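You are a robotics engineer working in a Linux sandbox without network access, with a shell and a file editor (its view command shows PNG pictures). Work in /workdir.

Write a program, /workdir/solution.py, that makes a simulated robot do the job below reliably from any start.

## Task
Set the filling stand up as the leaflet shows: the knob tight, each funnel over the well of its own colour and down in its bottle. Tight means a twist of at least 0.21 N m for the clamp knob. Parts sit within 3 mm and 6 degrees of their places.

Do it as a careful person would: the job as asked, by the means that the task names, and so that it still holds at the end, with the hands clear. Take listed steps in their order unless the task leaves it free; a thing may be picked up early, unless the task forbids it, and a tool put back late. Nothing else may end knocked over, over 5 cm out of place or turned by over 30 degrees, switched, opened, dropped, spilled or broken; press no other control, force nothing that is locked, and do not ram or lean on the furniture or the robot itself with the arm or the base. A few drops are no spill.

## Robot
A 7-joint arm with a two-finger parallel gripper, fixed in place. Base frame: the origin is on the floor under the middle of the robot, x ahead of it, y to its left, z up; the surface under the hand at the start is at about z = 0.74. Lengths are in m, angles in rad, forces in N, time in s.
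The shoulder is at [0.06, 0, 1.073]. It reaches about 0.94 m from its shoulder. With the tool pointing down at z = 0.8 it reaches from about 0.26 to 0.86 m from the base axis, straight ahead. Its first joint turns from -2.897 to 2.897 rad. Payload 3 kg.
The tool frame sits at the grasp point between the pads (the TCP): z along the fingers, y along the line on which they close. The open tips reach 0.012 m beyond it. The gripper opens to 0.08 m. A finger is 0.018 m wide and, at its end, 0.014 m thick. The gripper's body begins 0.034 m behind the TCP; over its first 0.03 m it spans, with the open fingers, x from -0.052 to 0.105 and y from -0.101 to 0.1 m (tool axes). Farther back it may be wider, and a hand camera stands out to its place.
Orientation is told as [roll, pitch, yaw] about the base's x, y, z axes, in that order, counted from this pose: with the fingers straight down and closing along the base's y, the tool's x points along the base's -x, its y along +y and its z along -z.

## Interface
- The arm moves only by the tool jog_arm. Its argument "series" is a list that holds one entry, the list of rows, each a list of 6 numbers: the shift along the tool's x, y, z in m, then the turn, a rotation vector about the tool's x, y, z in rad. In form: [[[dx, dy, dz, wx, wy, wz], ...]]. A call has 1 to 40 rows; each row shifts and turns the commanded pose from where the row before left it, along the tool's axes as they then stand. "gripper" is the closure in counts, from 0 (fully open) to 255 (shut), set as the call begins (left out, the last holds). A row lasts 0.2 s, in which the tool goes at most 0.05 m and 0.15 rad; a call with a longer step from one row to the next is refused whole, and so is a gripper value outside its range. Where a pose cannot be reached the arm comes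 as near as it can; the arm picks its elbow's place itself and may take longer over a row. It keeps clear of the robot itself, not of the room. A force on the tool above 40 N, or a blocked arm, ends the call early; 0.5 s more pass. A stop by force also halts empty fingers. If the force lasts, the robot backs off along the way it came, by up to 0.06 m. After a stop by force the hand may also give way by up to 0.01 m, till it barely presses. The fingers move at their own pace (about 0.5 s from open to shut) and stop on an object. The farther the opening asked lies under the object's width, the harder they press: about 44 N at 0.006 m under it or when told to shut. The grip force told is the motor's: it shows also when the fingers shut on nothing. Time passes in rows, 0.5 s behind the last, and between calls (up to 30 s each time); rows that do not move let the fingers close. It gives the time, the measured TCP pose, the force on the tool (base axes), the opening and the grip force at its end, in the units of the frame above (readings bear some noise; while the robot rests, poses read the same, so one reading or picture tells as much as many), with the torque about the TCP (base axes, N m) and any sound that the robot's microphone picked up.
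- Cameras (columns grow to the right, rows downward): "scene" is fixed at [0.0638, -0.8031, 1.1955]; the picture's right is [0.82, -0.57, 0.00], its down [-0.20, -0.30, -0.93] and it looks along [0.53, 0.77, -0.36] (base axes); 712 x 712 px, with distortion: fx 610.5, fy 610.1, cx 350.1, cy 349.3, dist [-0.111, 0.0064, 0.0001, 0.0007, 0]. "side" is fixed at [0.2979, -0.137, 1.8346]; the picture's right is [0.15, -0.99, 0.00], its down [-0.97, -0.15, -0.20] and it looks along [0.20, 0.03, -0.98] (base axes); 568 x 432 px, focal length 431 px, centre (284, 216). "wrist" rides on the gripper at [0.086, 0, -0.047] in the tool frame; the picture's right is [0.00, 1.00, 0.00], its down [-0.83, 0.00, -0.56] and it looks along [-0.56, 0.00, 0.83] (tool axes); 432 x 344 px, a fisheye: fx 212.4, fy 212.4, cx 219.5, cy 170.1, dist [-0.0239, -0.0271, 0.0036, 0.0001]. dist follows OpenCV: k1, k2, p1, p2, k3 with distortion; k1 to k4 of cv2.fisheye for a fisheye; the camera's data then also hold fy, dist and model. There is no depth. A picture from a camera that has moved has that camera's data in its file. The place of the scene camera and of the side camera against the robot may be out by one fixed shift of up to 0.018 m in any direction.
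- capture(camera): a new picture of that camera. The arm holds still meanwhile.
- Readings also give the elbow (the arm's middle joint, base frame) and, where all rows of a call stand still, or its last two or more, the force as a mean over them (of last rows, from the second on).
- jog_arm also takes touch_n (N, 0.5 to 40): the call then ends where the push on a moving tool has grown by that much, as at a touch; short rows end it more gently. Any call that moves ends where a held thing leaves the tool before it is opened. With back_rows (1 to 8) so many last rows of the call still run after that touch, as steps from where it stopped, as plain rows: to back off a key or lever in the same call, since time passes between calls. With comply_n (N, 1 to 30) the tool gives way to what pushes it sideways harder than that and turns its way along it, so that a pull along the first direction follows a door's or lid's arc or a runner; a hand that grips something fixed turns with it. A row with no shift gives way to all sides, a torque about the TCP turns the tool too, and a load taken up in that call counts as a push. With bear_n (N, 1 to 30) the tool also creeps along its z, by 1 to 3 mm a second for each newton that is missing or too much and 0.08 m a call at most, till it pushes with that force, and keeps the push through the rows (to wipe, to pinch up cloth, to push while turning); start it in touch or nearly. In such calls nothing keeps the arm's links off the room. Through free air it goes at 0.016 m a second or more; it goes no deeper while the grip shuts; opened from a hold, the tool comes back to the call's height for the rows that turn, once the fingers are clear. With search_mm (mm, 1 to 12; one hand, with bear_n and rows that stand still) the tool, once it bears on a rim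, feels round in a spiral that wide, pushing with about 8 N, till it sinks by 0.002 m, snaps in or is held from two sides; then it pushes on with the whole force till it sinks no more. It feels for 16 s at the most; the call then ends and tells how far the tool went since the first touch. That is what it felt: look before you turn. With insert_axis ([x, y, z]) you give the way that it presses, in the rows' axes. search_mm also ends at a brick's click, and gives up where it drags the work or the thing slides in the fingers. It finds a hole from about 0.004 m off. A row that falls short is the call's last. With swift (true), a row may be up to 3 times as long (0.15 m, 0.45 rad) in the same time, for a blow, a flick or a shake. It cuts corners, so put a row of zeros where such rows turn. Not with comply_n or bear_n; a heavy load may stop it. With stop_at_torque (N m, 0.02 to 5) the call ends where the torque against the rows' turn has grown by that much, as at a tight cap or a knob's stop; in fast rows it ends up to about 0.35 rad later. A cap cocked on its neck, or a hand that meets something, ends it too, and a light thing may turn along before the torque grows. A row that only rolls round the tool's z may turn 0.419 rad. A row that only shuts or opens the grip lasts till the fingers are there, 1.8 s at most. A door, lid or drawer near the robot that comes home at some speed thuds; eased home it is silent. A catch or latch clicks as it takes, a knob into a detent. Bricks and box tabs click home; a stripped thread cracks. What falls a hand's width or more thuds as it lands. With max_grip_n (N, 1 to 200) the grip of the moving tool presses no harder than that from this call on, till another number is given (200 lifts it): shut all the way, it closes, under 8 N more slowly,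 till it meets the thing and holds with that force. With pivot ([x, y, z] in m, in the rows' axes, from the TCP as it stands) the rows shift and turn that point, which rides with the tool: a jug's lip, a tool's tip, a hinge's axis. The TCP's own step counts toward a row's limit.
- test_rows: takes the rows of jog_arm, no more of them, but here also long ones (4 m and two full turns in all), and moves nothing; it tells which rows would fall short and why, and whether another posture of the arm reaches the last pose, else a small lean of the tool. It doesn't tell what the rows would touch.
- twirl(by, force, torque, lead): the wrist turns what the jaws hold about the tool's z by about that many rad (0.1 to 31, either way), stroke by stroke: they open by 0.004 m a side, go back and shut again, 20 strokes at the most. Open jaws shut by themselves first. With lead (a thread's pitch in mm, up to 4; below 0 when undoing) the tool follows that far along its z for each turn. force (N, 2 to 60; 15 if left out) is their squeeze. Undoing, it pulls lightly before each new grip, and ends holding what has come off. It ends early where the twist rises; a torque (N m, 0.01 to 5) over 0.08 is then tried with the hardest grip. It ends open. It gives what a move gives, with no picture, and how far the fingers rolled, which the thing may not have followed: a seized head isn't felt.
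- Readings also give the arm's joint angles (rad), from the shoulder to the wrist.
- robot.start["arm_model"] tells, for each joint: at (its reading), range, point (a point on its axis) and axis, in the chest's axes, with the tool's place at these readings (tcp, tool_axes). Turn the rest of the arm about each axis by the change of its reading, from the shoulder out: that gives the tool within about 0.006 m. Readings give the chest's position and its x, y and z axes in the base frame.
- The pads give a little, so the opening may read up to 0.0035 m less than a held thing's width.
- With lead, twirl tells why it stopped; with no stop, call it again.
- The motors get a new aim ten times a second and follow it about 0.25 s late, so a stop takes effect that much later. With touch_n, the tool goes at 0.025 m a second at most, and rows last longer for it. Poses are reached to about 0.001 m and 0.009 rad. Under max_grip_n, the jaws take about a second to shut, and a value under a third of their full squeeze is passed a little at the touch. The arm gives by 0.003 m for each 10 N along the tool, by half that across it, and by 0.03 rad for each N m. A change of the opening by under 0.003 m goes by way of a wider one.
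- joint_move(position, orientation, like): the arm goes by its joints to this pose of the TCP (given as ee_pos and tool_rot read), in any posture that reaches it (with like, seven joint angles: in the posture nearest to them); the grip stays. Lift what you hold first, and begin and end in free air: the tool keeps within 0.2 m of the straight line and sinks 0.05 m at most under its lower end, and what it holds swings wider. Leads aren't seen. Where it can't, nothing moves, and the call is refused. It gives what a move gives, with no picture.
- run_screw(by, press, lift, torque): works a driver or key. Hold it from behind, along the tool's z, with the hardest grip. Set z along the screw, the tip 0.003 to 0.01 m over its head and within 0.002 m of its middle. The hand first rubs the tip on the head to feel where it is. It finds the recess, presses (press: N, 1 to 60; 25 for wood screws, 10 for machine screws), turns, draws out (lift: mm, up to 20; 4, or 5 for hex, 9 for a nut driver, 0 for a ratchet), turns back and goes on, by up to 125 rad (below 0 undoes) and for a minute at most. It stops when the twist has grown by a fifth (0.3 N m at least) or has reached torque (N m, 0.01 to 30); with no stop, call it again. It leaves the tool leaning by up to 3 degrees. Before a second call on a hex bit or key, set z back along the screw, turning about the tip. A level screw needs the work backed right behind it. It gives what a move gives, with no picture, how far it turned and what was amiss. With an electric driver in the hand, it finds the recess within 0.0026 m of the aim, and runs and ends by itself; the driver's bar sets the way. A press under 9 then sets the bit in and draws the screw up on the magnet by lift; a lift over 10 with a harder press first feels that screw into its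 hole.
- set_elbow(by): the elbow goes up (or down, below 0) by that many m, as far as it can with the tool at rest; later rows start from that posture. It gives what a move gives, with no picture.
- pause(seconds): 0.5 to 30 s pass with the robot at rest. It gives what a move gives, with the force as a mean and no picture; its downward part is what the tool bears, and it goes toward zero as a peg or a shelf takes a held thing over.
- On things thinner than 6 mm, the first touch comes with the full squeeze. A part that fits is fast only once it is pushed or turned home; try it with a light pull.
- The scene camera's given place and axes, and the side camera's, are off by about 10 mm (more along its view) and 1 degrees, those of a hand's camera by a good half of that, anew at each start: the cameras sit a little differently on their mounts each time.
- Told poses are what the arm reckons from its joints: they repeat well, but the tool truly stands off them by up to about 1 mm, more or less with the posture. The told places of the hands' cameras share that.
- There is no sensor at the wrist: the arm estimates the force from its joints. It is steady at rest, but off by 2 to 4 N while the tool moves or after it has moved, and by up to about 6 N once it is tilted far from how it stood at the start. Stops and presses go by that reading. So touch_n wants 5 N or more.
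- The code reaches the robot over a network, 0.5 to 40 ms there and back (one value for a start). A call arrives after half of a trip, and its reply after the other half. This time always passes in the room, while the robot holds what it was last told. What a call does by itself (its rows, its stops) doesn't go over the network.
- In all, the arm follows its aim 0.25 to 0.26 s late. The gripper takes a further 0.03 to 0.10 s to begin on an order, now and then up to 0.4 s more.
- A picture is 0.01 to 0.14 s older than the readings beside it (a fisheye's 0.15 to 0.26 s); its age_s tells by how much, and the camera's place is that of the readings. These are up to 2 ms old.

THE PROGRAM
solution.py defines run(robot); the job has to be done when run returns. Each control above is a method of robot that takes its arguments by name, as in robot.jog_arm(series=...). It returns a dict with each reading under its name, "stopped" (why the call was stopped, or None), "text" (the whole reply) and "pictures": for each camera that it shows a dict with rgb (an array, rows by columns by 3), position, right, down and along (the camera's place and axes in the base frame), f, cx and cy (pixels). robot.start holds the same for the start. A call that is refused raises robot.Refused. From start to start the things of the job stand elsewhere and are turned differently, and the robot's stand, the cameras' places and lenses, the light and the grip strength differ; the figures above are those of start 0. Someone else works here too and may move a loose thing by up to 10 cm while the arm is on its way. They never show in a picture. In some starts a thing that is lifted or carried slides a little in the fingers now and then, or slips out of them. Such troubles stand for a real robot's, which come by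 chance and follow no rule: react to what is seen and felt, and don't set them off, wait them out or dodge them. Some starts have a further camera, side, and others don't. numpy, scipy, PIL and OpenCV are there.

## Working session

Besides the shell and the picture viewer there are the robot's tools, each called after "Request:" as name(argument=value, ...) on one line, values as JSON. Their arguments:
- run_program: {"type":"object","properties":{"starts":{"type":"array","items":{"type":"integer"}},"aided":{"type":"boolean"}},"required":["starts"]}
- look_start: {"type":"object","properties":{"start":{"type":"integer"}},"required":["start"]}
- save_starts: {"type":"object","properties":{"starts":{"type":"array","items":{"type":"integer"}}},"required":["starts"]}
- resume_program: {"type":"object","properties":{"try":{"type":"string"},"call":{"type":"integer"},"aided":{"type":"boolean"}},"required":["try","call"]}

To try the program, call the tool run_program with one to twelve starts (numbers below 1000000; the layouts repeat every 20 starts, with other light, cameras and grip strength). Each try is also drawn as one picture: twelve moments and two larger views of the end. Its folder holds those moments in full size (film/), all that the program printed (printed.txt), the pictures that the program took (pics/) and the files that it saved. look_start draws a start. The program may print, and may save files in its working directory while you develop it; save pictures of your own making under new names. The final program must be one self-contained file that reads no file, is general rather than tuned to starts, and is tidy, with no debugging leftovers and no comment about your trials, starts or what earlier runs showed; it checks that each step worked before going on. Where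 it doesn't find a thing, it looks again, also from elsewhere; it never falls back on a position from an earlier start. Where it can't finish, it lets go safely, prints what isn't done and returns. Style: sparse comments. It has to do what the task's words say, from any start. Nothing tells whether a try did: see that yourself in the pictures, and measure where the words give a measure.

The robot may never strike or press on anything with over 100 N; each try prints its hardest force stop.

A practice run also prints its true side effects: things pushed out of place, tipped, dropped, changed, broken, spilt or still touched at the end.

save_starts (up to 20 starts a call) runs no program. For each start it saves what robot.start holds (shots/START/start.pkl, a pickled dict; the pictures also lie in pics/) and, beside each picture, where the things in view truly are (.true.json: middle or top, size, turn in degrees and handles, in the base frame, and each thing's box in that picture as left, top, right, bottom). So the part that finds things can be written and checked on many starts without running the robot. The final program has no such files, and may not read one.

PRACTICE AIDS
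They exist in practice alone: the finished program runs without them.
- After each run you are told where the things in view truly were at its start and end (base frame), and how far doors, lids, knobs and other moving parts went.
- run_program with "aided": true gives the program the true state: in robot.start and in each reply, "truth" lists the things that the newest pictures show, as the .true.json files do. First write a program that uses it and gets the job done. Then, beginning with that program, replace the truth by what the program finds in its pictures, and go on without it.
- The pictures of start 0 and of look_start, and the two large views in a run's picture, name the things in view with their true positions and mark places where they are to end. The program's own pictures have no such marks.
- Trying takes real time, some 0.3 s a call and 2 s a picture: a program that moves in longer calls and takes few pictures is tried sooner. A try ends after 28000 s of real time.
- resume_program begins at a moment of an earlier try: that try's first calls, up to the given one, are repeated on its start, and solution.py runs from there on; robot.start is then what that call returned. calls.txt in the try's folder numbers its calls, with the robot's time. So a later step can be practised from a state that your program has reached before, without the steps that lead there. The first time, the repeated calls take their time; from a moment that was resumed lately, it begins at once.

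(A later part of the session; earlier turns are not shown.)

```bash
cd /workdir; cat src/h_find.py src/i_scene.py
```

```text
def resting(shape, tilt, yaw=0.0):
    """A turned part's pose on level ground at the origin, with its axis tilted by so much."""
    R = rot_z(yaw) @ rot([0, tilt, 0])
    return frame(R, -(R @ shape.middle) * [1, 1, 0] - UP * (shape.skin(0.002) @ R[2]).min())


class Kind:
    """How a thing is looked for: by a round key of a larger thing, or in each of the ways it can rest."""

    def __init__(self, name, shape, least, key=None, tilts=(0,), lift=0.0):
        self.name, self.shape, self.least, self.key, self.tilts, self.lift = name, shape, least, key, tilts, lift
        self.sure = 0.18 if shape.clear else 0.4


SIDE = np.pi / 2
KINDS = {k.name: k for k in (
    Kind("stand", STAND, 0.42, key=(tube(26.2, 30.2, 12, 30, 0), WELL_X, 0)),
    Kind("tube board", TUBE_BOARD, 0.36, key=(tube(20.2, 24.3, 8, 64, 0), 0.055, 0.0795)),
    Kind("ring board", RING_BOARD, 0.36, key=(tube(27.6, 31, 8, 22, 0), 0.0543, 0.049)),
    Kind("bridge", BRIDGE, 0.42, key=(Lathe([(20, 0, 1), (20, 10, 1)]), WELL_X, 0), lift=0.02),
    Kind("funnel", FUNNEL, 0.42, tilts=(0, 1.27, np.pi)),
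    Kind("cup", CUP, 0.42, tilts=(0, np.pi, 1.35)),
    Kind("knob", KNOB, 0.4, tilts=(0, np.pi, SIDE, 0.6)),
    Kind("bottle", BOTTLE, 0.28, tilts=(0, SIDE)))}
FINE, COARSE = Tile(0.048, 32), Tile(0.048, 22)


def find_leaflet(cloud, table):
    """The leaning sheet, as the plane that holds most of the raised points."""
    P = cloud[(cloud[:, 2] > table + 0.04) & (cloud[:, 2] < table + 0.28)] - UP * table
    best = (40, None)
    for yaw in np.radians(np.arange(0, 360, 0.5)) if len(P) else ():
        Q = P @ rot_z(yaw)
        foot = Q[:, 1] - Q[:, 2] * np.tan(LEAN)
        y = (np.argmax(np.histogram(foot, 400, (0, 2))[0]) + 0.5) * 0.005
        on = np.abs(foot - y) < 0.005
        if on.sum() > best[0]:
            best = (on.sum(), frame(rot_z(yaw)) @ frame(None, (np.percentile(Q[on, 0], [1, 99]).mean(), foot[on].mean(), table)))
    return None if best[1] is None else Body("leaflet", LEAFLET, best[1])


def find_table(views, leaflet, level):
    """The table top as a slab; its four edges are sought around the leaflet, which stands at the back."""
    spans = ((1, np.arange(-0.95, -0.4, 0.003), (-0.4, 0.4)), (1, np.arange(0.1, 0.4, 0.003), (-0.5, 0.5)),
             (0, np.arange(-1.2, -0.3, 0.003), (-0.45, 0.1)), (0, np.arange(0.3, 1.2, 0.003), (-0.45, 0.1)))

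    def edge(pose, k, offsets, span):
        P = np.zeros((len(offsets), 40, 3))
        P[..., k], P[..., 1 - k] = offsets[:, None], np.linspace(*span, 40)
        P, total, count = apply(pose, P), 0.0, 20.0
        for v in views:
            uv, n = v.across(P, pose[:3, 1 - k])
            f = sample(v.canvas(False), uv) * (norm(P - v.eye) < 0.8)[..., None]
            total, count = total + (f[..., :2] * probe(n)).sum((1, 2)), count + f[..., 2].sum(1)
        score = total / count
        return score.max(), offsets[np.argmax(score)] if score.max() > 0.12 else offsets[np.argmin(np.abs(offsets))]

    poses = frame(leaflet.pose[:3, :3] @ rot_z(np.radians(np.arange(-9, 9.1, 0.75))), (*leaflet.pose[:2, 3], level))
    pose = max(poses, key=lambda T: edge(T, *spans[0])[0])
    front, back, left, right = (edge(pose, *s)[1] for s in spans)
    return Body("table", Shape(Block((right - left, back - front, 0.04), (0, 0, -0.02), step=0.1)),
                pose @ frame(None, ((left + right) / 2, (front + back) / 2, 0)))


def spread_over(table, step, inset):
    x, y = (np.linspace(-h, h, int(np.ceil(2 * h / step)) + 1) for h in table.shape.hi[:2] - inset)
    return apply(table.pose, np.stack(np.meshgrid(x, y, [0.0]), -1).reshape(-1, 3))


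def swing(kind, spot, views, level):
    """The larger thing, turned about the place where its key was seen till its outline fits best."""
    _, x, y = kind.key
    P, D = kind.shape.edges(100 * UP)
    flat = np.flatnonzero(np.abs(D[:, 2]) < 0.5)
    P, D = (a[flat[::len(flat) // 200 + 1]] for a in (P, D))
    turns = frame(rot_z(np.radians(np.arange(0, 360, 2))), (*spot[:2], level))
    poses = np.concatenate([turns @ frame(None, (s * x, -y, 0)) for s in (-1, 1)])
    score = sum(v.response(apply(poses, P), D @ np.swapaxes(poses[:, :3, :3], 1, 2), sigma=1.0).mean(1) for v in views)
    return Body(kind.name, kind.shape, poses[np.argmax(score)], score.max() / len(views))


def tint(views, P, others=()):
    """Above 0 where the points look green, below 0 where they look orange."""
    colours = np.concatenate([sample(v.rgb, v.project(P[v.sees(P, others)])) for v in views]).astype(float)
    return np.mean((colours[:, 1] - colours[:, 0]) / (colours[:, :2].sum(1) + 20)) if len(colours) else 0.0


def wells_tint(stand, views):
    return [tint(views, apply(stand.pose, circle(0.0282, 0.029, 0.006, x)[0])) for x in (-WELL_X, WELL_X)]


def funnel_tint(funnel, views, others=()):
    return tint(views, apply(funnel.pose, np.concatenate([circle(0.028, z, 0.01)[0] for z in (0.058, 0.068, 0.078)])), others)


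def leeway(body, shift, turn):
    """The ways in which a thing at rest may be off its supposed pose."""
    if KINDS[body.name].key:
        return freedom((shift, shift, 0.001), (0, 0, turn))
    return np.vstack([freedom((shift, shift, 0.004)), freedom((0, 0, 0), (turn, turn, 0), body.pose[:3, :3])])


def lengthwise(body, views, others):
    """The likeliest places of a lying bottle along its own axis, for either way round."""
    shifts = np.outer(np.arange(-0.12, 0.12, 0.0015), body.pose[:3, 2])
    for turned in (body, body.at(body.pose @ frame(rot([np.pi, 0, 0]), 2 * body.shape.middle))):
        outlines = [(v, *v.outline(turned, others)) for v in views]
        score = sum(v.response(P + shifts[:, None], D, True, 1.0).sum(1) / norm(body.middle - v.eye) for v, P, D in outlines)
        yield body.at(shifted(turned.pose, shifts[np.argmax(score)]))


class Finder:
    def __init__(self, views, table, known=()):
        self.canvases, self.table, self.known = [v.fresh() for v in views], table, []
        for body in known:
            self.explain(body)

    def explain(self, body):
        self.known.append(body)
        solid = Body("", Shape(*body.shape.parts[1:]), body.pose) if "board" in body.name else body
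        for v in self.canvases:
            v.wipe(body)
            v.cover(solid)

    def views(self, point, most=5):
        return facing(self.canvases, point, most)

    def clashes(self, body):
        skin = apply(body.pose, body.shape.skin(0.012))
        return any(b.sdf(skin).min() < -0.006 or body.sdf(b.middle[None])[0] < 0
                   for b in self.known if body.shape.clear or not b.shape.clear)

    def vivid(self, centres):
        """The places near which something strongly green or orange is still unexplained."""
        votes = np.zeros(len(centres))
        for v in self.canvases:
            red = v.log[..., 0] - v.log[..., 1]
            y, x = np.nonzero(cv2.erode(((red < -0.12) | (red > 0.38)) * v.free, np.ones((2, 2))))
            P = v.on_level(np.c_[x, y][::len(x) // 2000 + 1], self.table + 0.04)
            votes += (np.abs(P[:, None, :2] - centres[:, :2]).max(2) < 0.08).sum(0) > 5
        return centres[votes >= min(2, len(self.canvases))]

    def spotted(self, P, bright):
        """For each row of points, the share of the views that show a spot near one of them."""
        total, count = 0.0, 8.0
        for v in self.canvases:
            far, uv = norm(P - v.eye), v.project(P)
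            weight = (sample(blur(v.free.astype(np.float32), 3), uv) * (far < 0.6) / far ** 2).mean(1)
            miss = np.where(sample(v.lit, uv) > 0, sample(v.spots(bright), uv) * far / v.f[0], 1).min(1)
            total, count = total + weight * np.exp(-(miss / (0.025 if bright else 0.005)) ** 4), count + weight
        return total / count

    def peaks(self, centres, height, bright):
        """The few places near the centres over which the views agree on a spot."""
        P = (centres[:, None] + Tile(0.048, 12 if bright else 20).shifts).reshape(-1, 3)
        score, found = self.spotted(P[:, None] + UP * height, bright), []
        for k in np.argsort(-score)[:600]:
            if score[k] > 0.12 and len(found) < 4 and all(norm(P[k] - p) > 0.06 for p in found):
                found.append(P[k])
        return np.reshape(found, (-1, 3))

    def guesses(self, kind, tilt, centres):
        if kind.name == "knob" and not tilt:
            return [Body("knob", KNOB, frame(None, p + 0.004 * UP)) for p in self.peaks(centres, 0.022, False)]
        if kind.name == "bottle":
            centres = self.peaks(centres, 0.045 if tilt else 0.118, True)
            centres = (centres[:, None] + Tile(0.09, 2 if tilt else 1).shifts).reshape(-1, 3)
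        if kind.key:
            key = Body("", Shape(kind.key[0]), frame(None, UP * kind.lift))
            spots = [(s.middle, self.views(s.middle, 4)) for s in candidates([key], self.canvases, centres, FINE, 8)]
            swung = [swing(kind, p, views, self.table + kind.lift) for p, views in spots if views]
            return sorted(swung, key=lambda b: -b.score)[:3]
        yaws = np.radians(np.arange(0, 180, 5) if kind.name == "bottle" else np.arange(0, 360, 15)) if 0 < tilt < np.pi else [0]
        pose = shifted(resting(kind.shape, tilt), UP * 0.003)
        bodies = [Body(kind.name, kind.shape, frame(rot_z(a)) @ pose) for a in yaws]
        return candidates(bodies, self.canvases, centres, FINE if len(yaws) == 1 else COARSE, 5, 5 if len(yaws) == 1 else 4)

    def settle(self, guess, views):
        """The best fit near the guess."""
        upright = abs(guess.pose[2, 2]) > 0.9
        turn = 0.02 if KINDS[guess.name].key else 0.15 if guess.name in ("cup", "knob") or not upright else 0.01
        body = fit(guess, views, leeway(guess, 0.003, turn), self.known, tries=200, rounds=4)
        if body.name == "bottle" and not upright and body.score > 0.1:
            others = [fit(b, views, leeway(b, 0.002, 0.03), self.known, tries=120, rounds=3)
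                      for b in lengthwise(body, views, self.known)]
            body = max(others + [body], key=lambda b: b.score)
        if body.name == "stand":
            orange, green = wells_tint(body, views)
            body = body.at(body.pose @ frame(rot_z(np.pi * (orange > green))), body.score * (abs(orange - green) > 0.1))
        if body.name == "funnel":
            body.tint = funnel_tint(body, views, self.known)
            body.score *= not -0.15 < body.tint < 0.04
        body.score *= min(1, 2 * shown(body, views, self.known) / (shown(body, views) + 0.01)) * (not self.clashes(body))
        return body

    def judge(self, guess):
        """Fits the guess; a bottle's highlight and a knob's hole count towards its score."""
        views = self.views(guess.middle)
        body = self.settle(guess, views) if views else guess.at(guess.pose, 0.0)
        upright = abs(body.pose[2, 2]) > 0.9
        if body.score > 0.05 and body.name == "bottle":
            line = apply(body.pose, np.outer([0.118] if upright else np.arange(0.01, 0.13, 0.015), UP))
            body.score += 0.3 * self.spotted(line[None] + UP * 0.02 * (not upright), True)[0]
        if body.score > 0.05 and body.name == "knob" and upright:
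            body.score += 0.3 * self.spotted(body.middle[None, None] + 0.009 * UP, False)[0]
        return body

    def pin(self, part):
        """The part's exact pose in close views, at its supposed place or next to it."""
        views, place = self.canvases, part.middle * [1, 1, 0]
        guesses = [part] + [b for b in candidates([part.at(shifted(part.pose, -place))], views, [place], FINE, 1)
                            if norm(b.middle - part.middle) > 0.004]
        if part.name == "knob":
            guesses.append(part.at(part.pose @ frame(rot([np.pi, 0, 0]), 0.024 * UP)))
        best = max((self.settle(g, views) for g in guesses), key=lambda b: b.score)
        if part.name != "bridge" and best.pose[2, 2] > 0.98 and best.score > 0.1:
            plumb = best.at(nudge(best.pose, best.middle, np.r_[0, 0, 0, rotvec(turn_between(best.pose[:3, 2], UP))]))
            plumb = refine(plumb, views, leeway(plumb, 0.002, 0), self.known, (1.2, 1.0, 0.8))
            if best.pose[2, 2] > 0.9985 or plumb.score > support(best, views, self.known) - 0.015:
                best = plumb.at(plumb.pose, best.score)
        return best

    def find(self, name, centres, count=1):
        kind, pool, found = KINDS[name], [], []
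        centres = np.c_[centres[:, :2], np.full(len(centres), self.table)]
        if name == "funnel":
            centres = self.vivid(centres)
        for tilt in kind.tilts:
            pool += [self.judge(g) for g in self.guesses(kind, tilt, centres)]
            pool.sort(key=lambda b: -b.score)
            note("pool", *pool[:4]) if len(centres) < 60 else None
            sure = kind.least if tilt == kind.tilts[-1] else kind.least + 0.1
            for body in pool:
                if body.score > sure and len(found) < count and not self.clashes(body) and \
                        all(norm(body.middle - f.middle) > 0.04 for f in found):
                    found.append(body)
                    self.explain(body)
            if len(found) == count:
                break
        return found


def balls(lo, hi, radius):
    """Balls (x, y, z, radius) that fill a box."""
    ticks = [np.linspace(a + radius, b - radius, int(np.ceil((b - a - 2 * radius) / radius / 1.3)) + 1)
             for a, b in zip(lo, hi)]
    P = np.stack(np.meshgrid(*ticks), -1).reshape(-1, 3)
    return np.c_[P, np.full(len(P), radius)]


PALM = np.vstack([balls((-22, -103, -70), (22, 103, -34), 12), balls((-32, -103, -110), (32, 103, -62), 20),
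                  balls((-52, -16, -83), (-30, 16, -44), 10),
                  balls((-44, -95, -146), (44, -45, -106), 20),
                  [(95, 0, -61, 22), (72, 0, -78, 14), (48, 0, -89, 14), (0, 0, -130, 46), (0, 0, -170, 46),
                   (0, 55, -120, 16), (0, 90, -118, 20)]]) / 1000
FINGER = np.vstack([balls((-9, 0, -9), (9, 14, 12), 4), balls((-10, 1, -20), (10, 20, -4), 7),
                    balls((-11, 1, -36), (11, 26, -16), 7),
                    [(x, y, 11, 1) for x in (-8, 8) for y in (1, 13)]]) / 1000
PROP = Shape(Block((0.36, 0.13, 0.12), (0, 0.135, 0.06), step=0.1), Block((0.42, 0.2, 0.002), (0, 0.1, 0.001), step=0.1))
HAND = np.vstack([PALM, FINGER, FINGER * [1, -1, 1, 1]])
SPREAD = np.outer(np.repeat([0, 0.5, -0.5], [len(PALM), len(FINGER), len(FINGER)]), [0, 1, 0, 0])


def hand_balls(opening):
    return HAND + np.multiply.outer(opening, SPREAD)


def part_balls(shape, pose):
    P = apply(pose, shape.skin(0.011))
    return np.c_[P, np.zeros(len(P))]


class Scene:
    """Everything that the arm has to keep off."""

    def __init__(self, table, column):
        self.table, self.level, self.column, self.bodies = table, table.pose[2, 3], column, []

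    def named(self, name):
        return [b for b in self.bodies if b.name == name]

    def near(self, body, distance):
        return [b for b in self.bodies if b is not body and b.name != "prop" and
                b.sdf(body.middle[None])[0] < distance + body.shape.reach]

    def clearance(self, P, radius, skip=(), most=0.08):
        """The least gap between each row of balls and the room."""
        wall = self.table.shape.hi[1] - 0.02 - (P - self.table.pose[:3, 3]) @ self.table.pose[:3, 1]
        column = np.hypot(np.hypot(P[..., 0] - self.column[0], P[..., 1] - self.column[1]),
                          np.maximum(P[..., 2] - self.column[2], 0)) - 0.11
        d = np.minimum(np.minimum(P[..., 2] - self.level, wall), column)
        for body in self.bodies:
            if body not in skip:
                Q = apply(inv(body.pose), P)
                near = np.maximum(body.shape.lo - Q, Q - body.shape.hi).max(-1) < np.minimum(radius + most, d)
                if near.any():
                    d[near] = np.minimum(d[near], body.shape.sdf(Q[near]))
        return np.minimum((d - radius).min(-1), most)

    def gap(self, tools, load, skip=(), most=0.08):
        return self.clearance(apply(tools, load[:, :3]), load[:, 3], skip, most)
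```

```bash
cd /workdir; cat src/j_plan.py src/k_arm.py
```

```text
def grasps_across(width, lo, hi, leans, floor=-99, ceiling=999, balance=None, slide=0, final=True):
    """Many grasps across the stretch from lo to hi of a part's axis (mm, degrees); the pads keep
    between floor and ceiling. Gives their tool poses in the part's frame, widths, flaws and `final`."""
    rng, n = np.random.default_rng(0), 16000
    plain = np.meshgrid(np.arange(-135, 136, 15), np.arange(0, 360, 15), np.linspace(lo - 5, hi + 5, 11), [0], [0])
    wild = (rng.uniform(-150, 150, n), rng.uniform(0, 360, n), rng.uniform(lo - 9, hi + 9, n),
            rng.uniform(-8, 8, n), rng.uniform(-slide, slide, n))
    lean, turn, h, x, along = (np.r_[a.ravel(), b] for a, b in zip(plain, wild))
    c, s = np.cos(np.radians(lean)), np.sin(np.radians(lean))
    t = np.linspace(lo, hi, hi - lo + 1)[:, None] - h
    u, w = x * c + t * s, x * s - t * c
    overlap = ((np.abs(u) <= 6) & (w >= -6) & (w <= 9)).sum(0)
    below, above = np.where(c > 0, 12, -9) * c + 9 * np.abs(s), np.where(c > 0, 9, -12) * c + 9 * np.abs(s)
    k = (overlap > 3) & (h - below > floor) & (h + above < ceiling) & (np.abs(lean) >= leans[0]) & (np.abs(lean) <= leans[1])
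    flaw = np.maximum(1 - overlap / 10, 0) + 0.04 * np.abs(x) + 0.008 * np.abs(along)
    flaw += 0.003 * np.abs(h - (lo + hi) / 2) if balance is None else 0.015 * np.abs(h - balance)
    tools = frame(rot_z(np.radians(np.round(turn / 180) * 180 if slide else turn))) @ \
        frame(rot(np.outer(np.radians(lean), [0, 1, 0])) @ TOOL_DOWN, np.c_[x + along, 0 * x, h] / 1000)
    return tools[k], np.full(k.sum(), width / 1000), flaw[k], np.full(k.sum(), final)


GRASPS = {name: [np.concatenate(column) for column in zip(*bands)] for name, bands in {
    "bottle": [grasps_across(26, 129, 154, (0, 100), floor=128),
               grasps_across(49, 6, 106, (40, 140), balance=70, final=False)],
    "bridge": [grasps_across(52, 0, 10, (0, 50), slide=50)],
    "knob": [grasps_across(31, 6, 18, (0, 150), floor=0)],
    "funnel": [grasps_across(58, 51, 80, (0, 150)),
               grasps_across(11, 2, 28, (40, 150), ceiling=30, balance=55, final=False)],
    "cup": [grasps_across(54.6, 21, 33, (0, 150), floor=21.5)]}.items()}
RESTS = {"bottle": (0, SIDE), "bridge": (0,), "knob": (0,), "funnel": (1.27,), "cup": (0, 1.35)}


def lean_cost(tools):
    lean = np.arccos(np.clip(-tools[..., 2, 2], -1, 1))
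    return np.where(lean < 1.7, 0.3 * lean + 0.4 * lean ** 2, np.inf)


def squared(part, pose, heading):
    """The same pose of a turned part, with its x axis in the upright plane through its axis."""
    if part.name == "bridge":
        return pose
    axis = pose[:3, 2]
    y = unit(np.cross(axis, rot_z(heading)[:, 0] if abs(axis[2]) > 0.999 else UP))
    return frame(np.c_[np.cross(y, axis), y, axis], pose[:3, 3])


class Stance:
    """The tool at a part that lies at `pose`, the shifts by which it leaves, and the posture at their end."""

    def __init__(self, cost, pose, tool, way, q, width, opening):
        self.cost, self.pose, self.tool, self.way, self.q = cost, pose, tool, way, q
        self.width, self.opening, self.grasp, self.entered = width, opening, inv(pose) @ tool, False


class Goal:
    """Where a part is to go: down into a seat from `rise` over it, or just onto the table."""

    def __init__(self, pose, rise=None, fixture=()):
        self.pose, self.rise, self.fixture = pose, rise, fixture


class Planner:
    def __init__(self, kin, scene):
        self.kin, self.scene = kin, scene
        p, a = kin.point, kin.axis
        wrist = np.array([(0, -0.005), (0, 0.04), (0, 0.08), (-0.06, 0.08), (-0.11, 0.06), (-0.16, 0.025)])
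        self.links = [(3, np.array([p[3], p[4] - 0.34 * a[4], p[4] - 0.27 * a[4], p[4] - 0.2 * a[4]]), 0.065),
                      (4, p[4] + wrist @ a[4:6], 0.054),
                      (5, kin.tool[:3, 3] - np.outer([0.2, 0.24], kin.tool[:3, 2]), 0.05)]

    def heading(self, P):
        return np.arctan2(P[..., 1] - self.kin.shoulder[1], P[..., 0] - self.kin.shoulder[0])

    def postures(self, tools, swivel=0.0):
        q = np.tile([0, 0.3, 0, 1.9, 0, 0.9, 0.0], (len(tools), 1))
        q[:, 0], q[:, 2] = self.heading(tools[:, :3, 3] - 0.2 * tools[:, :3, 2]) - 0.6 * swivel, swivel
        R = np.swapaxes(self.kin.fk(q)[:, :3, :3], 1, 2) @ tools[:, :3, :3]
        middle = (self.kin.lo[6] + self.kin.hi[6]) / 2
        q[:, 6] = middle + wrap(np.arctan2(R[:, 1, 0] - R[:, 0, 1], R[:, 0, 0] + R[:, 1, 1]) - middle)
        return self.kin.ik(tools, q, margin=0.1)

    @staticmethod
    def stretch(elbow):
        return np.where(elbow > 0.58, 2 * np.maximum(1.15 - elbow, 0) ** 2, np.inf)

    def least_stretch(self, tools):
        """The stretch of the arm for these tool poses at best, from the lengths of its links alone."""
        d = tools[:, :3, 3] - 0.207 * tools[:, :3, 2] - self.kin.shoulder
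        axial = (d * tools[:, :3, 2]).sum(1)
        far = np.hypot(axial, np.sqrt(np.maximum((d * d).sum(1) - axial ** 2, 0)) - 0.088)
        return self.stretch(0.467 + 2 * np.arccos(np.minimum(far / 0.7194, 1)))

    def strain(self, q):
        room = np.minimum(q - self.kin.lo, self.kin.hi - q)
        return 6 * (np.maximum(0.4 - room, 0) ** 2).sum(-1) + self.stretch(q[..., 3])

    def link_gap(self, q, skip=()):
        chain = self.kin.chain(q)
        P = np.concatenate([apply(chain[k], points) for k, points, _ in self.links], -2)
        radii = np.concatenate([np.full(len(points), r) for _, points, r in self.links])
        return self.scene.clearance(P, radii, skip)

    def gap(self, q, load, skip=()):
        return np.minimum(self.link_gap(q, skip), self.scene.gap(self.kin.fk(q), load, skip))

    def hand_gap(self, part, pose, tools, openings):
        """The hand's room towards the part itself, and towards everything else."""
        hand = hand_balls(openings)
        P = apply(tools, hand[..., :3])
        return (part.at(pose).sdf(P) - hand[..., 3]).min(-1), self.scene.clearance(P, hand[..., 3], [part], 0.015)

    def openings(self, part, pose, tools, widths):
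        """How far the fingers can open at each tool pose, and a price for tight quarters."""
        cost, opening = np.full(len(tools), np.inf), np.zeros(len(tools))
        k = np.flatnonzero(self.scene.gap(tools, PALM[PALM[:, 3] > 0.013], [part], 0.002) > 0.0015)
        for spare, price in ((0.009, 0.5), (0.014, 0.2), (0.022, 0)):
            k = k[np.minimum(*self.hand_gap(part, pose, tools[k], widths[k] + spare)) > 0.0015]
            room, raised = (self.hand_gap(part, pose, shifted(tools[k], z * UP), widths[k] + spare)[1] for z in (0, 0.012))
            tight = price + 1.6 * (1 - raised / 0.015) ** 2 + 150 * np.maximum(0.004 - room, 0)
            opening[k] = np.where(tight < cost[k], widths[k] + spare, opening[k])
            cost[k] = np.minimum(cost[k], tight)
        k = np.flatnonzero(cost < np.inf)
        cost[k[self.hand_gap(part, pose, tools[k], widths[k])[0] < -0.0012]] = np.inf
        return cost, opening

    def stances(self, part, goal, tools, widths, prior):
        """The usable ones of the tool poses at the part, were it at the goal, with the cheapest first."""
        cost, opening = self.openings(part, goal.pose, tools, widths)
        cost += prior
        k = np.argsort(cost)[:np.isfinite(cost).sum()]
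        k = np.r_[k[:30], k[30::len(k) // 30 + 1]]
        back = unit(UP - tools[:, :3, 2] + 1e-6)
        ways = np.stack([0 * back + 0.02 * UP, 0.02 * UP + 0.08 * back if goal.rise is None else 0 * back + goal.rise * UP], 1)
        stops = [0 * back] + [ways[:, 0] + s * (ways[:, 1] - ways[:, 0]) for s in np.linspace(0, 1, 6)]
        load, skip = part_balls(part.shape, goal.pose), [part, *goal.fixture]
        sunk = min(0.002, self.scene.gap(np.eye(4), load, skip) - 0.001)
        for shifts in stops[1:]:
            k = k[np.minimum(*self.hand_gap(part, goal.pose, shifted(tools[k], shifts[k]), opening[k])) > 0.0015]
            k = k[self.scene.gap(frame(None, shifts[k]), load, skip, 0.01) > sunk]
        found = []
        for swivels in ((0,), (-1.3, -0.7, 0.7, 1.3)):
            i, swivel = np.repeat(k, len(swivels)), np.tile(swivels, len(k))
            q, ok = self.postures(tools[i], swivel)
            extra = np.zeros(len(i))
            for shifts in stops[::2]:
                i, q, extra, swivel = i[ok], q[ok], extra[ok], swivel[ok]
                q, ok = self.kin.ik(shifted(tools[i], shifts[i]), q, margin=0.08, steps=15)
                room = self.link_gap(q, [part])
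                extra = np.maximum(extra, self.strain(q) + np.maximum(1 - room / 0.04, 0) + 0.3 * np.abs(swivel))
                ok &= (room > 0.01) & (extra < np.inf)
            found += [Stance(cost[j] + e, goal.pose, tools[j], ways[j], posture, widths[j], opening[j])
                      for j, posture, e in zip(i[ok], q[ok], extra[ok])]
            if not len(k) or any(s.cost < cost[k].min() + 0.5 for s in found):
                break
        return sorted(found, key=lambda s: s.cost)

    def placing(self, part, goal, grasp, width):
        """The stances for bringing the part to the goal in this grasp, turned any way that makes no odds."""
        turns = frame(rot_z(np.radians(np.arange(0, 360, 180 if part.name == "bridge" else 10))))
        tools = squared(part, goal.pose, self.heading(goal.pose[:3, 3])) @ turns @ grasp
        tools = tools[np.isfinite(lean_cost(tools) + self.least_stretch(tools))]
        return self.stances(part, goal, tools, np.full(len(tools), width), lean_cost(tools))

    def picks(self, part, pose, final, effort):
        """Yields a least cost and stances for taking the part up, batch by batch, the likeliest first."""
        grasps, widths, flaws, finals = GRASPS[part.name]
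        tools = squared(part, pose, self.heading(pose[:3, 3])) @ grasps
        prior = flaws + lean_cost(tools)
        rank = prior + self.least_stretch(tools) + (np.where(finals, lean_cost(grasps), np.inf) if final else 0)
        rank[apply(tools, hand_balls(0.03)[::7, :3])[..., 2].min(1) < self.scene.level + 0.002] = np.inf
        for k in np.split(np.argsort(rank)[:np.isfinite(rank).sum()], [120, 500, 1400, 3000, 5500, 9000])[:effort]:
            if len(k):
                yield rank[k[0]], self.stances(part, Goal(pose), tools[k], widths[k], prior[k])

    def transfer(self, part, pose, goals, effort=7):
        """The cheapest way to one of the goals: (cost, stance for the pick, goal)."""
        best, tried = (np.inf, None, None), []
        for least, stances in self.picks(part, pose, goals[0].rise is not None, effort):
            for pick in stances:
                lean = np.arctan2((pick.grasp[:3, 0] * [0, 0, 1]).sum(), -pick.grasp[2, 2])
                mark = np.r_[lean / 0.2, pick.grasp[2, 3] / 0.004]
                if pick.cost + 0.15 < best[0] and len(tried) < 4 * effort and all(norm(mark - m) > 1 for m in tried):
                    tried.append(mark)
                    for goal in goals:
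                        place = self.placing(part, goal, pick.grasp, pick.width)
                        if place and pick.cost + place[0].cost < best[0]:
                            best = (pick.cost + place[0].cost, pick, goal)
            if best[0] < least + 0.7:
                break
        return best

    def free_spots(self, part, count):
        """Roomy places on the table within easy reach."""
        P = spread_over(self.scene.table, 0.02, 0.11)
        room = np.min([b.sdf(P + 0.01 * UP) - 0.06 * (b.name == "stand") for b in self.scene.bodies if b is not part], 0)
        far = norm(P[:, :2] - self.kin.shoulder[:2])
        score, spots = np.minimum(room, 0.15) - 0.4 * np.abs(far - 0.55) - 0.04 * norm(P - part.middle), []
        for k in np.argsort(-score):
            if room[k] > part.shape.reach and len(spots) < count and all(norm(P[k] - s) > 0.1 for s in spots):
                spots.append(P[k])
        return spots

    def rests(self, part):
        """Goals on free table, in the ways in which the part can lie."""
        turns = {tilt: np.radians([0, 45, 90, 135, 180, 225, 270, 315] if tilt else
                                  [0, 45, 90, 135] if part.name == "bridge" else [0]) for tilt in RESTS[part.name]}
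        return [Goal(shifted(resting(part.shape, tilt, self.heading(p) + yaw), p + 0.002 * UP))
                for p in self.free_spots(part, 2) for tilt in turns for yaw in turns[tilt]]

    def rest_for(self, part, grasp, width):
        """The handiest place to put the part down as it is held."""
        rests = self.rests(part)
        costs = [min([s.cost for s in self.placing(part, rest, grasp, width)] + [np.inf]) for rest in rests]
        return rests[np.argmin(costs)]

    def staging(self, part, goals):
        """The cheapest way to a free place on the table from which one of the goals can be reached."""
        picks = []
        for least, stances in self.picks(part, part.pose, False, 7):
            picks = sorted(picks + stances, key=lambda s: s.cost)
            if picks and picks[0].cost < least + 0.7:
                break
        best, onward = (np.inf, None, None), {}
        for pick in picks[:1] + picks[4::len(picks) // 3 + 1]:
            ways = [(s.cost, rest) for rest in self.rests(part) for s in self.placing(part, rest, pick.grasp, pick.width)[:1]]
            for cost, rest in sorted(ways, key=lambda w: w[0])[:6]:
                key = rest.pose.tobytes()
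                if key not in onward and pick.cost + cost + 0.5 < best[0]:
                    changed = abs(rest.pose[2, 2] - part.pose[2, 2]) > 0.5
                    onward[key] = min(self.transfer(part, rest.pose, goals, 2)[0] if goals else 0, 8 - 2 * changed)
                if pick.cost + cost + onward.get(key, np.inf) < best[0]:
                    best = (pick.cost + cost + onward[key], pick, rest)
            if best[0] < pick.cost + 3:
                break
        return best

    def route(self, start, goal, load, skip=()):
        """Postures to go by; the room kept around the arm widens away from both ends."""
        ends = np.array([start, goal])
        tips, gaps = self.kin.fk(ends), np.minimum(self.gap(ends, load, skip), 0.02) - 0.003
        inward = -rot_z(self.heading(tips[:, :3, 3]))[:, :, 0]
        raised = [ends] + [self.kin.ik(shifted(tips, h * UP + r * inward), ends, 0.1)[0]
                           for h, r in ((0.07, 0.02), (0.15, 0.06), (0.26, 0.12))]
        routes = [[start] + [a[0]] * (a is not ends) + [b[1]] * (b is not ends) + [goal] for a in raised for b in raised]
        vias = np.random.default_rng(0).normal(ends.mean(0) - [0, 0.6, 0, 0, 0, 0, 0], 0.4, (40, 7))
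        detours = [[start, raised[i % 4][0], np.clip(via, self.kin.lo + 0.2, self.kin.hi - 0.2), raised[i % 4][1], goal]
                   for i, via in enumerate(vias)]
        known = {}

        def clear(a, b, slope, most):
            key = a.tobytes() + b.tobytes()
            if key not in known:
                q = np.linspace(a, b, int(norm((b - a) * [1, 1, 0.7, 0.7, 0.4, 0.4, 0.2]) / 0.025) + 2)
                known[key] = self.gap(q, load, skip), norm(self.kin.fk(q)[:, None, :3, 3] - tips[:, :3, 3])
            room, away = known[key]
            return (room >= np.minimum((gaps + slope * away).min(1), most)).all()

        for options, slope, most in ((routes, 0.35, 0.07), (routes, 0.1, 0.03), (detours, 0.05, 0.02)):
            for way in sorted(options, key=lambda w: (norm(np.diff(w, axis=0)) + 0.1).sum()):
                if all(clear(a, b, slope, most) for a, b in zip(way, way[1:])):
                    return way[1:]
        return None

    def outlooks(self, body, distance, count, camera, q, load, skip=(), taken=()):
        """Postures from which the camera sees the body well, from different sides."""
        angles = np.stack(np.meshgrid([0, -0.35], np.radians(np.arange(0, 360, 30)), [0, 0.3], [1, 1.3]), -1).reshape(-1, 4)
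        R = rot_z(self.heading(body.middle)) @ rot(np.outer(angles[:, 0], [0, 1, 0])) @ rot_z(angles[:, 1]) @ \
            rot(np.outer(angles[:, 2], [0, 1, 0])) @ TOOL_DOWN
        along = R @ camera[:3, 2]
        eyes = body.middle - distance * angles[:, 3:] * along
        tools = frame(R, eyes - R @ camera[:3, 3])
        postures, ok = self.postures(tools)
        cost = np.where(ok & (self.gap(postures, load, skip) > 0.03), self.strain(postures), np.inf)
        cost += 2 * (angles[:, 3] - 1) + 3 * np.maximum(along[:, 2] + 0.75, 0)
        P, others = apply(body.pose, body.shape.skin(body.shape.reach / 2.5)), self.scene.near(body, 0.1)
        for k in np.flatnonzero(cost < np.inf):
            hidden = [b.hides(eyes[k], P, -0.001) for b in others if b not in skip and not b.shape.clear]
            cost[k] += 2 * np.any(hidden, 0).mean() if hidden else 0
        chosen, taken = [], list(taken)
        for _ in range(count):
            alike = sum(2.5 * np.exp(-(norm(along - d) / 0.55) ** 2) for d in taken)
            total = cost + alike + 0.15 * norm(postures - (chosen[-1] if chosen else q))
            k = np.argmin(total)
            if total[k] < np.inf:
                chosen.append(postures[k])
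                taken.append(along[k])
        return chosen


class Mishap(Exception):
    """A step went wrong in a way that another try may mend."""


class Lost(Exception):
    """The job can't be finished."""


class Arm:
    STILL = [0.0] * 6

    def __init__(self, robot):
        self.robot, self.state, self.kin, self.mount = robot, robot.start, Kinematics(robot.start), np.eye(4)
        self.told_camera = inv(self.pose) @ View(robot.start["pictures"]["wrist"]).told

    @property
    def pose(self):
        return frame(Rotation.from_euler("xyz", self.state["tool_rot"]).as_matrix() @ TOOL_DOWN, self.state["ee_pos"])

    @property
    def q(self):
        return np.array(self.state["joint angles"])

    @property
    def opening(self):
        return self.state["gripper_width"]

    def do(self, control, **args):
        """Runs one control and tells why it was stopped, if it was."""
        try:
            self.state = getattr(self.robot, control)(**args)
        except self.robot.Refused as why:
            raise Mishap(f"{control} was refused: {why}") from why
        return self.state["stopped"]

    def jog(self, rows, **args):
        return self.do("jog_arm", series=[rows], **args)

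    def slide(self, *goals, step=0.02, **args):
        """Goes straight from goal to goal; true if it got to the last unhindered."""
        poses = [self.pose]
        for goal in goals:
            far, turn = gap(poses[-1], goal)
            poses += list(blend(poses[-1], goal, np.linspace(0, 1, int(max(far / step, turn / 0.08)) + 2)[1:]))
        steps = inv(np.array(poses[:-1])) @ poses[1:]
        rows = np.c_[steps[:, :3, 3], rotvec(steps[:, :3, :3])].tolist()
        return not any(self.jog(rows[i:i + 40], **args) for i in range(0, len(rows), 40))

    def swing(self, goal):
        """Goes by the joints, in legs short enough to stay on the straight way between the postures."""
        start = self.q
        legs = int(np.max(np.abs(goal - start) / [0.7, 0.6, 0.7, 0.7, 1.0, 1.0, 2.0])) + 1
        for q in np.linspace(start, goal, legs + 1)[1:]:
            T = self.kin.fk(q)
            angles = Rotation.from_matrix(T[:3, :3] @ TOOL_DOWN).as_euler("xyz")
            stopped = self.do("joint_move", position=T[:3, 3].tolist(), orientation=angles.tolist(), like=q.tolist())
            if stopped:
                raise Mishap(f"a move was stopped: {stopped}")

    def open(self, opening=0.08):
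        self.jog([self.STILL], gripper=int(255 * max(0.0, 1 - opening / 0.08)))

    def shut(self, force):
        self.jog([self.STILL], gripper=255, max_grip_n=force)

    def hand(self):
        return Body("hand", hand_shape(self.opening), self.pose)

    def look(self):
        self.do("pause", seconds=0.5)
        return Picture(self.robot.capture(camera="wrist")["pictures"]["wrist"], self.mount, self.hand())
```

```bash
cd /workdir; cat src/l_look.py
```

```text
TABLE_LEVEL = 0.74
WANTED = {"stand": 1, "tube board": 1, "bridge": 1, "ring board": 1, "funnel": 2, "cup": 2, "knob": 1, "bottle": 2}
# Survey views: bearing from the workplace, reach, height, pitch and yaw of the hand.
SWEEPS = ([(a, 0.48, 1.10, 0.25, 0) for a in (-0.76, -0.38, 0, 0.38, 0.76)] +
          [(a, 0.69, 1.07, 0.2, 0) for a in (0.7, 0.35, 0, -0.35, -0.7)] +
          [(a, 0.66, 1.08, 0, 1.7) for a in (-0.6, -0.05)] + [(a, 0.66, 1.08, 0, -1.7) for a in (0.6, 0.05)],
          [(a, 0.73, 1.07, 0.15, 1.1) for a in (-1, -0.55, -0.1, 0.35)] +
          [(a, 0.73, 1.07, 0.15, -1.1) for a in (1, 0.55, 0.1, -0.35)] +
          [(a, 0.5, 1.07, 0.1, -2.2) for a in (-0.8, -0.25, 0.25, 0.8)])


def merged(base, riders):
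    """The body together with the opaque ones of the riders."""
    pieces = list(base.shape.parts)
    for body in riders:
        for piece in map(copy.copy, () if body.shape.clear else body.shape.parts):
            piece.pose = inv(base.pose) @ body.pose @ piece.pose
            pieces.append(piece)
    return Body(base.name, Shape(*pieces), base.pose)


def on_table(body):
    return body.at(shifted(body.pose, UP * (TABLE_LEVEL - body.pose[2, 3])))


class Lookout:
    """Knows where things are, and moves the camera to keep that knowledge fresh."""

    def __init__(self, robot):
        self.arm, self.scene, self.planner, self.stand = Arm(robot), None, None, None
        self.held, self.grip, self.fitted = None, None, []
        scene = View(robot.start["pictures"]["scene"])
        aim = scene.on_level(scene.c, TABLE_LEVEL + 0.11) - self.arm.kin.shoulder
        self.bearing = np.arctan2(aim[1], aim[0])

    def load(self):
        hand = hand_balls(self.arm.opening)
        return hand if self.held is None else np.vstack([hand, part_balls(self.held.shape, self.grip)])

    def travel(self, q):
        route = self.planner.route(self.arm.q, q, self.load(), [self.held])
        if route is None:
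            raise Mishap("no free way")
        for posture in route:
            self.arm.swing(posture)

    def look(self):
        view = self.arm.look()
        if self.held is not None:
            self.held.pose = self.arm.pose @ self.grip
            view.hand = merged(view.hand, [self.held])
        return view

    def others(self, body, distance=np.inf):
        return [b for b in self.scene.near(body, distance) if b is not self.held]

    def sweep(self, stations):
        views, planner = [], self.planner or Planner(self.arm.kin, None)
        for bearing, reach, height, pitch, yaw in stations:
            turn = rot_z(self.bearing + bearing)
            tool = frame(turn @ rot([0, pitch, 0]) @ rot_z(yaw) @ TOOL_DOWN,
                         self.arm.kin.shoulder * [1, 1, 0] + turn @ [reach, 0, height])
            q, ok = planner.postures(tool[None])
            if ok[0] and (self.planner is None or self.planner.gap(q, self.load(), [self.held])[0] > 0.02):
                (self.arm.swing if self.planner is None else self.travel)(q[0])
                views.append(self.look())
        return views

    def survey(self):
        self.arm.slide(shifted(self.arm.pose, UP * max(0.01, 1.1 - self.arm.pose[2, 3])), gripper=0)
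        views = []
        for stations in SWEEPS:
            views += self.sweep(stations)
            if self.scene is None:
                self.furnish(views)
            if self.stand is None and self.scene is not None and self.gather(views, ["stand"]):
                self.stand = self.scene.named("stand")[0]
                self.tune([(on_table(self.stand), views)])
            if self.stand is not None and self.gather(views, WANTED):
                break
        if self.stand is None:
            raise Mishap("the stand wasn't found")
        note("survey", *self.scene.bodies[2:])
        before, close = on_table(self.stand), self.locate_stand()
        self.tune([(before, views), (on_table(self.stand), close)])

    def furnish(self, views):
        """Calibrates the camera, and sets the scene up with the leaflet and the table."""
        self.arm.mount, cloud = calibrate(views)
        for v in views:
            v.remount(self.arm.mount)
        leaflet = find_leaflet(cloud, TABLE_LEVEL)
        if leaflet is not None:
            leaflet = fit(leaflet, views, freedom((0.015, 0.002, 0), (0, 0, 0.005), leaflet.pose[:3, :3]))
            table = find_table(Finder(views, TABLE_LEVEL, [leaflet]).canvases, leaflet, TABLE_LEVEL)
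            self.scene = Scene(table, self.arm.kin.shoulder)
            self.scene.bodies += [leaflet, Body("prop", PROP, leaflet.pose)]
            self.planner = Planner(self.arm.kin, self.scene)

    def tune(self, sightings):
        self.arm.mount = trim(self.arm.mount, sightings)
        self.stand.pose = sightings[-1][0].pose
        note("mount", self.arm.mount[:3, 3] * 1000, self.stand)

    def gather(self, views, names):
        """Adds the things of these kinds that the scene still lacks; true if then none is missing."""
        finder = Finder(views, TABLE_LEVEL, self.others(self.scene.table))
        for name in names:
            lacking = WANTED[name] - len(self.scene.named(name))
            if lacking:
                self.scene.bodies += finder.find(name, spread_over(self.scene.table, 0.094, 0.1), lacking)
        return all(len(self.scene.named(name)) == WANTED[name] for name in names)

    def inspect(self, body, distance, count):
        camera = self.arm.told_camera @ self.arm.mount
        views = []
        for q in self.planner.outlooks(body, distance, count, camera, self.arm.q, self.load(), [self.held]):
            self.travel(q)
            views.append(self.look())
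        return views

    def move(self, body, pose):
        change = pose @ inv(body.pose)
        for b in [body] + self.fitted * (body is self.stand):
            b.pose = change @ b.pose

    def find_again(self, body, views, distance):
        """Finds a thing that is no longer at its place, within that distance of it."""
        centres = spread_over(self.scene.table, 0.094, 0.08)
        centres = centres[norm(centres[:, :2] - body.middle[:2]) < distance]
        finder = Finder(views, TABLE_LEVEL, [b for b in self.others(body) if body is not self.stand or b not in self.fitted])
        found = [b for b in finder.find(body.name, centres, 1 + bool(body.tint)) if b.tint * body.tint >= 0]
        note("find again", body.name, distance, *found)
        if found:
            self.move(body, found[0].pose)
        return bool(found)

    def hunt(self, body):
        """Yields each time that the thing may be where the scene has it, searching ever wider in between."""
        if body.score:
            yield
            below = body.at(frame(None, np.r_[body.middle[:2], TABLE_LEVEL] - body.shape.middle * [1, 1, 0]))
            if self.find_again(body, self.inspect(below, 0.33, 4), 0.22):
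                yield
        views = []
        for stations in SWEEPS:
            views += self.sweep(stations)
            if self.find_again(body, views, np.inf):
                yield

    def recheck(self, target, views):
        """Follows up the things around the target that these views should show, but don't."""
        for body in self.others(target, 0.2):
            if body.name in KINDS and body not in self.fitted and not (body is self.stand and self.fit_stand(views, 0.002)):
                near, others = facing(views, body.middle, 3), self.others(body, 0.15)
                if near and shown(body, near, others) > 0.6:
                    score = refine(body, near, leeway(body, 0.002, 0.02), others, (2.5, 1.5, 1.0)).score
                    note("recheck", body.name, score) if score < KINDS[body.name].least else None
                    if score < 0.55 * KINDS[body.name].least:
                        self.find_again(body, views, 0.18)

    def confirm(self, part, views):
        """Fits the part in close views; false if it isn't there."""
        finder = Finder(views, TABLE_LEVEL, self.others(part, 0.12))
        best = finder.pin(part)
        note("confirm", best, gap(best.pose, part.pose))
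        if best.score < KINDS[part.name].sure or best.tint * part.tint < 0:
            return False
        part.pose, part.score = best.pose, best.score
        return True

    def locate(self, part):
        """Pins the part down in close views, and gives those."""
        for _ in self.hunt(part):
            views = self.inspect(part, 0.19 + 0.3 * part.shape.reach, 3)
            if views:
                self.recheck(part, views)
                if self.confirm(part, views):
                    return views
        raise Lost(f"the {part.name} wasn't found")

    def fit_stand(self, views, shift):
        """Fits the stand in the views; false if they don't show it at its place."""
        others = [b for b in self.others(self.stand, 0.1) if b not in self.fitted]
        body = merged(self.stand, self.fitted)
        if shown(self.stand, views, others + self.fitted) < 0.2:
            return False
        body = fit(body, views, freedom((shift, shift, 0.0003), (0, 0, 6 * shift)), others, tries=160, rounds=3)
        note("stand", body, gap(body.pose, self.stand.pose))
        if body.score > KINDS["stand"].least:
            self.move(self.stand, body.pose)
        return body.score > KINDS["stand"].least

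    def locate_stand(self):
        for _ in self.hunt(self.stand):
            views = self.inspect(self.stand, 0.28, 3)
            if self.fit_stand(views, 0.003):
                return views
        raise Lost("the stand wasn't found")

    def fit_held(self, view):
        """Follows a part that has slid or swung between the pads."""
        part, tool, canvas = self.held, self.arm.pose, view.fresh(self.arm.hand())
        y = tool[:3, 1]
        ways = np.vstack([freedom((0.001, 0.0002, 0.001), axes=tool[:3, :3]), 0.012 * np.r_[np.cross(y, part.middle - tool[:3, 3]), y]])
        kept = support(search(part, [canvas], 0.4 * ways, tries=80, rounds=2), [canvas])
        fits = [fit(part, [canvas], wide * ways, tries=300, rounds=5) for wide in (1.5, 5)]
        body = max(fits, key=lambda b: b.score - 5 * norm(b.middle - part.middle))
        note("held", part, kept, body, (inv(tool) @ body.pose @ inv(self.grip))[:3, 3] * 1000, gap(body.pose, part.pose))
        if body.score > max(kept + 0.1, KINDS[part.name].sure):
            part.pose, self.grip = body.pose, inv(tool) @ body.pose
```

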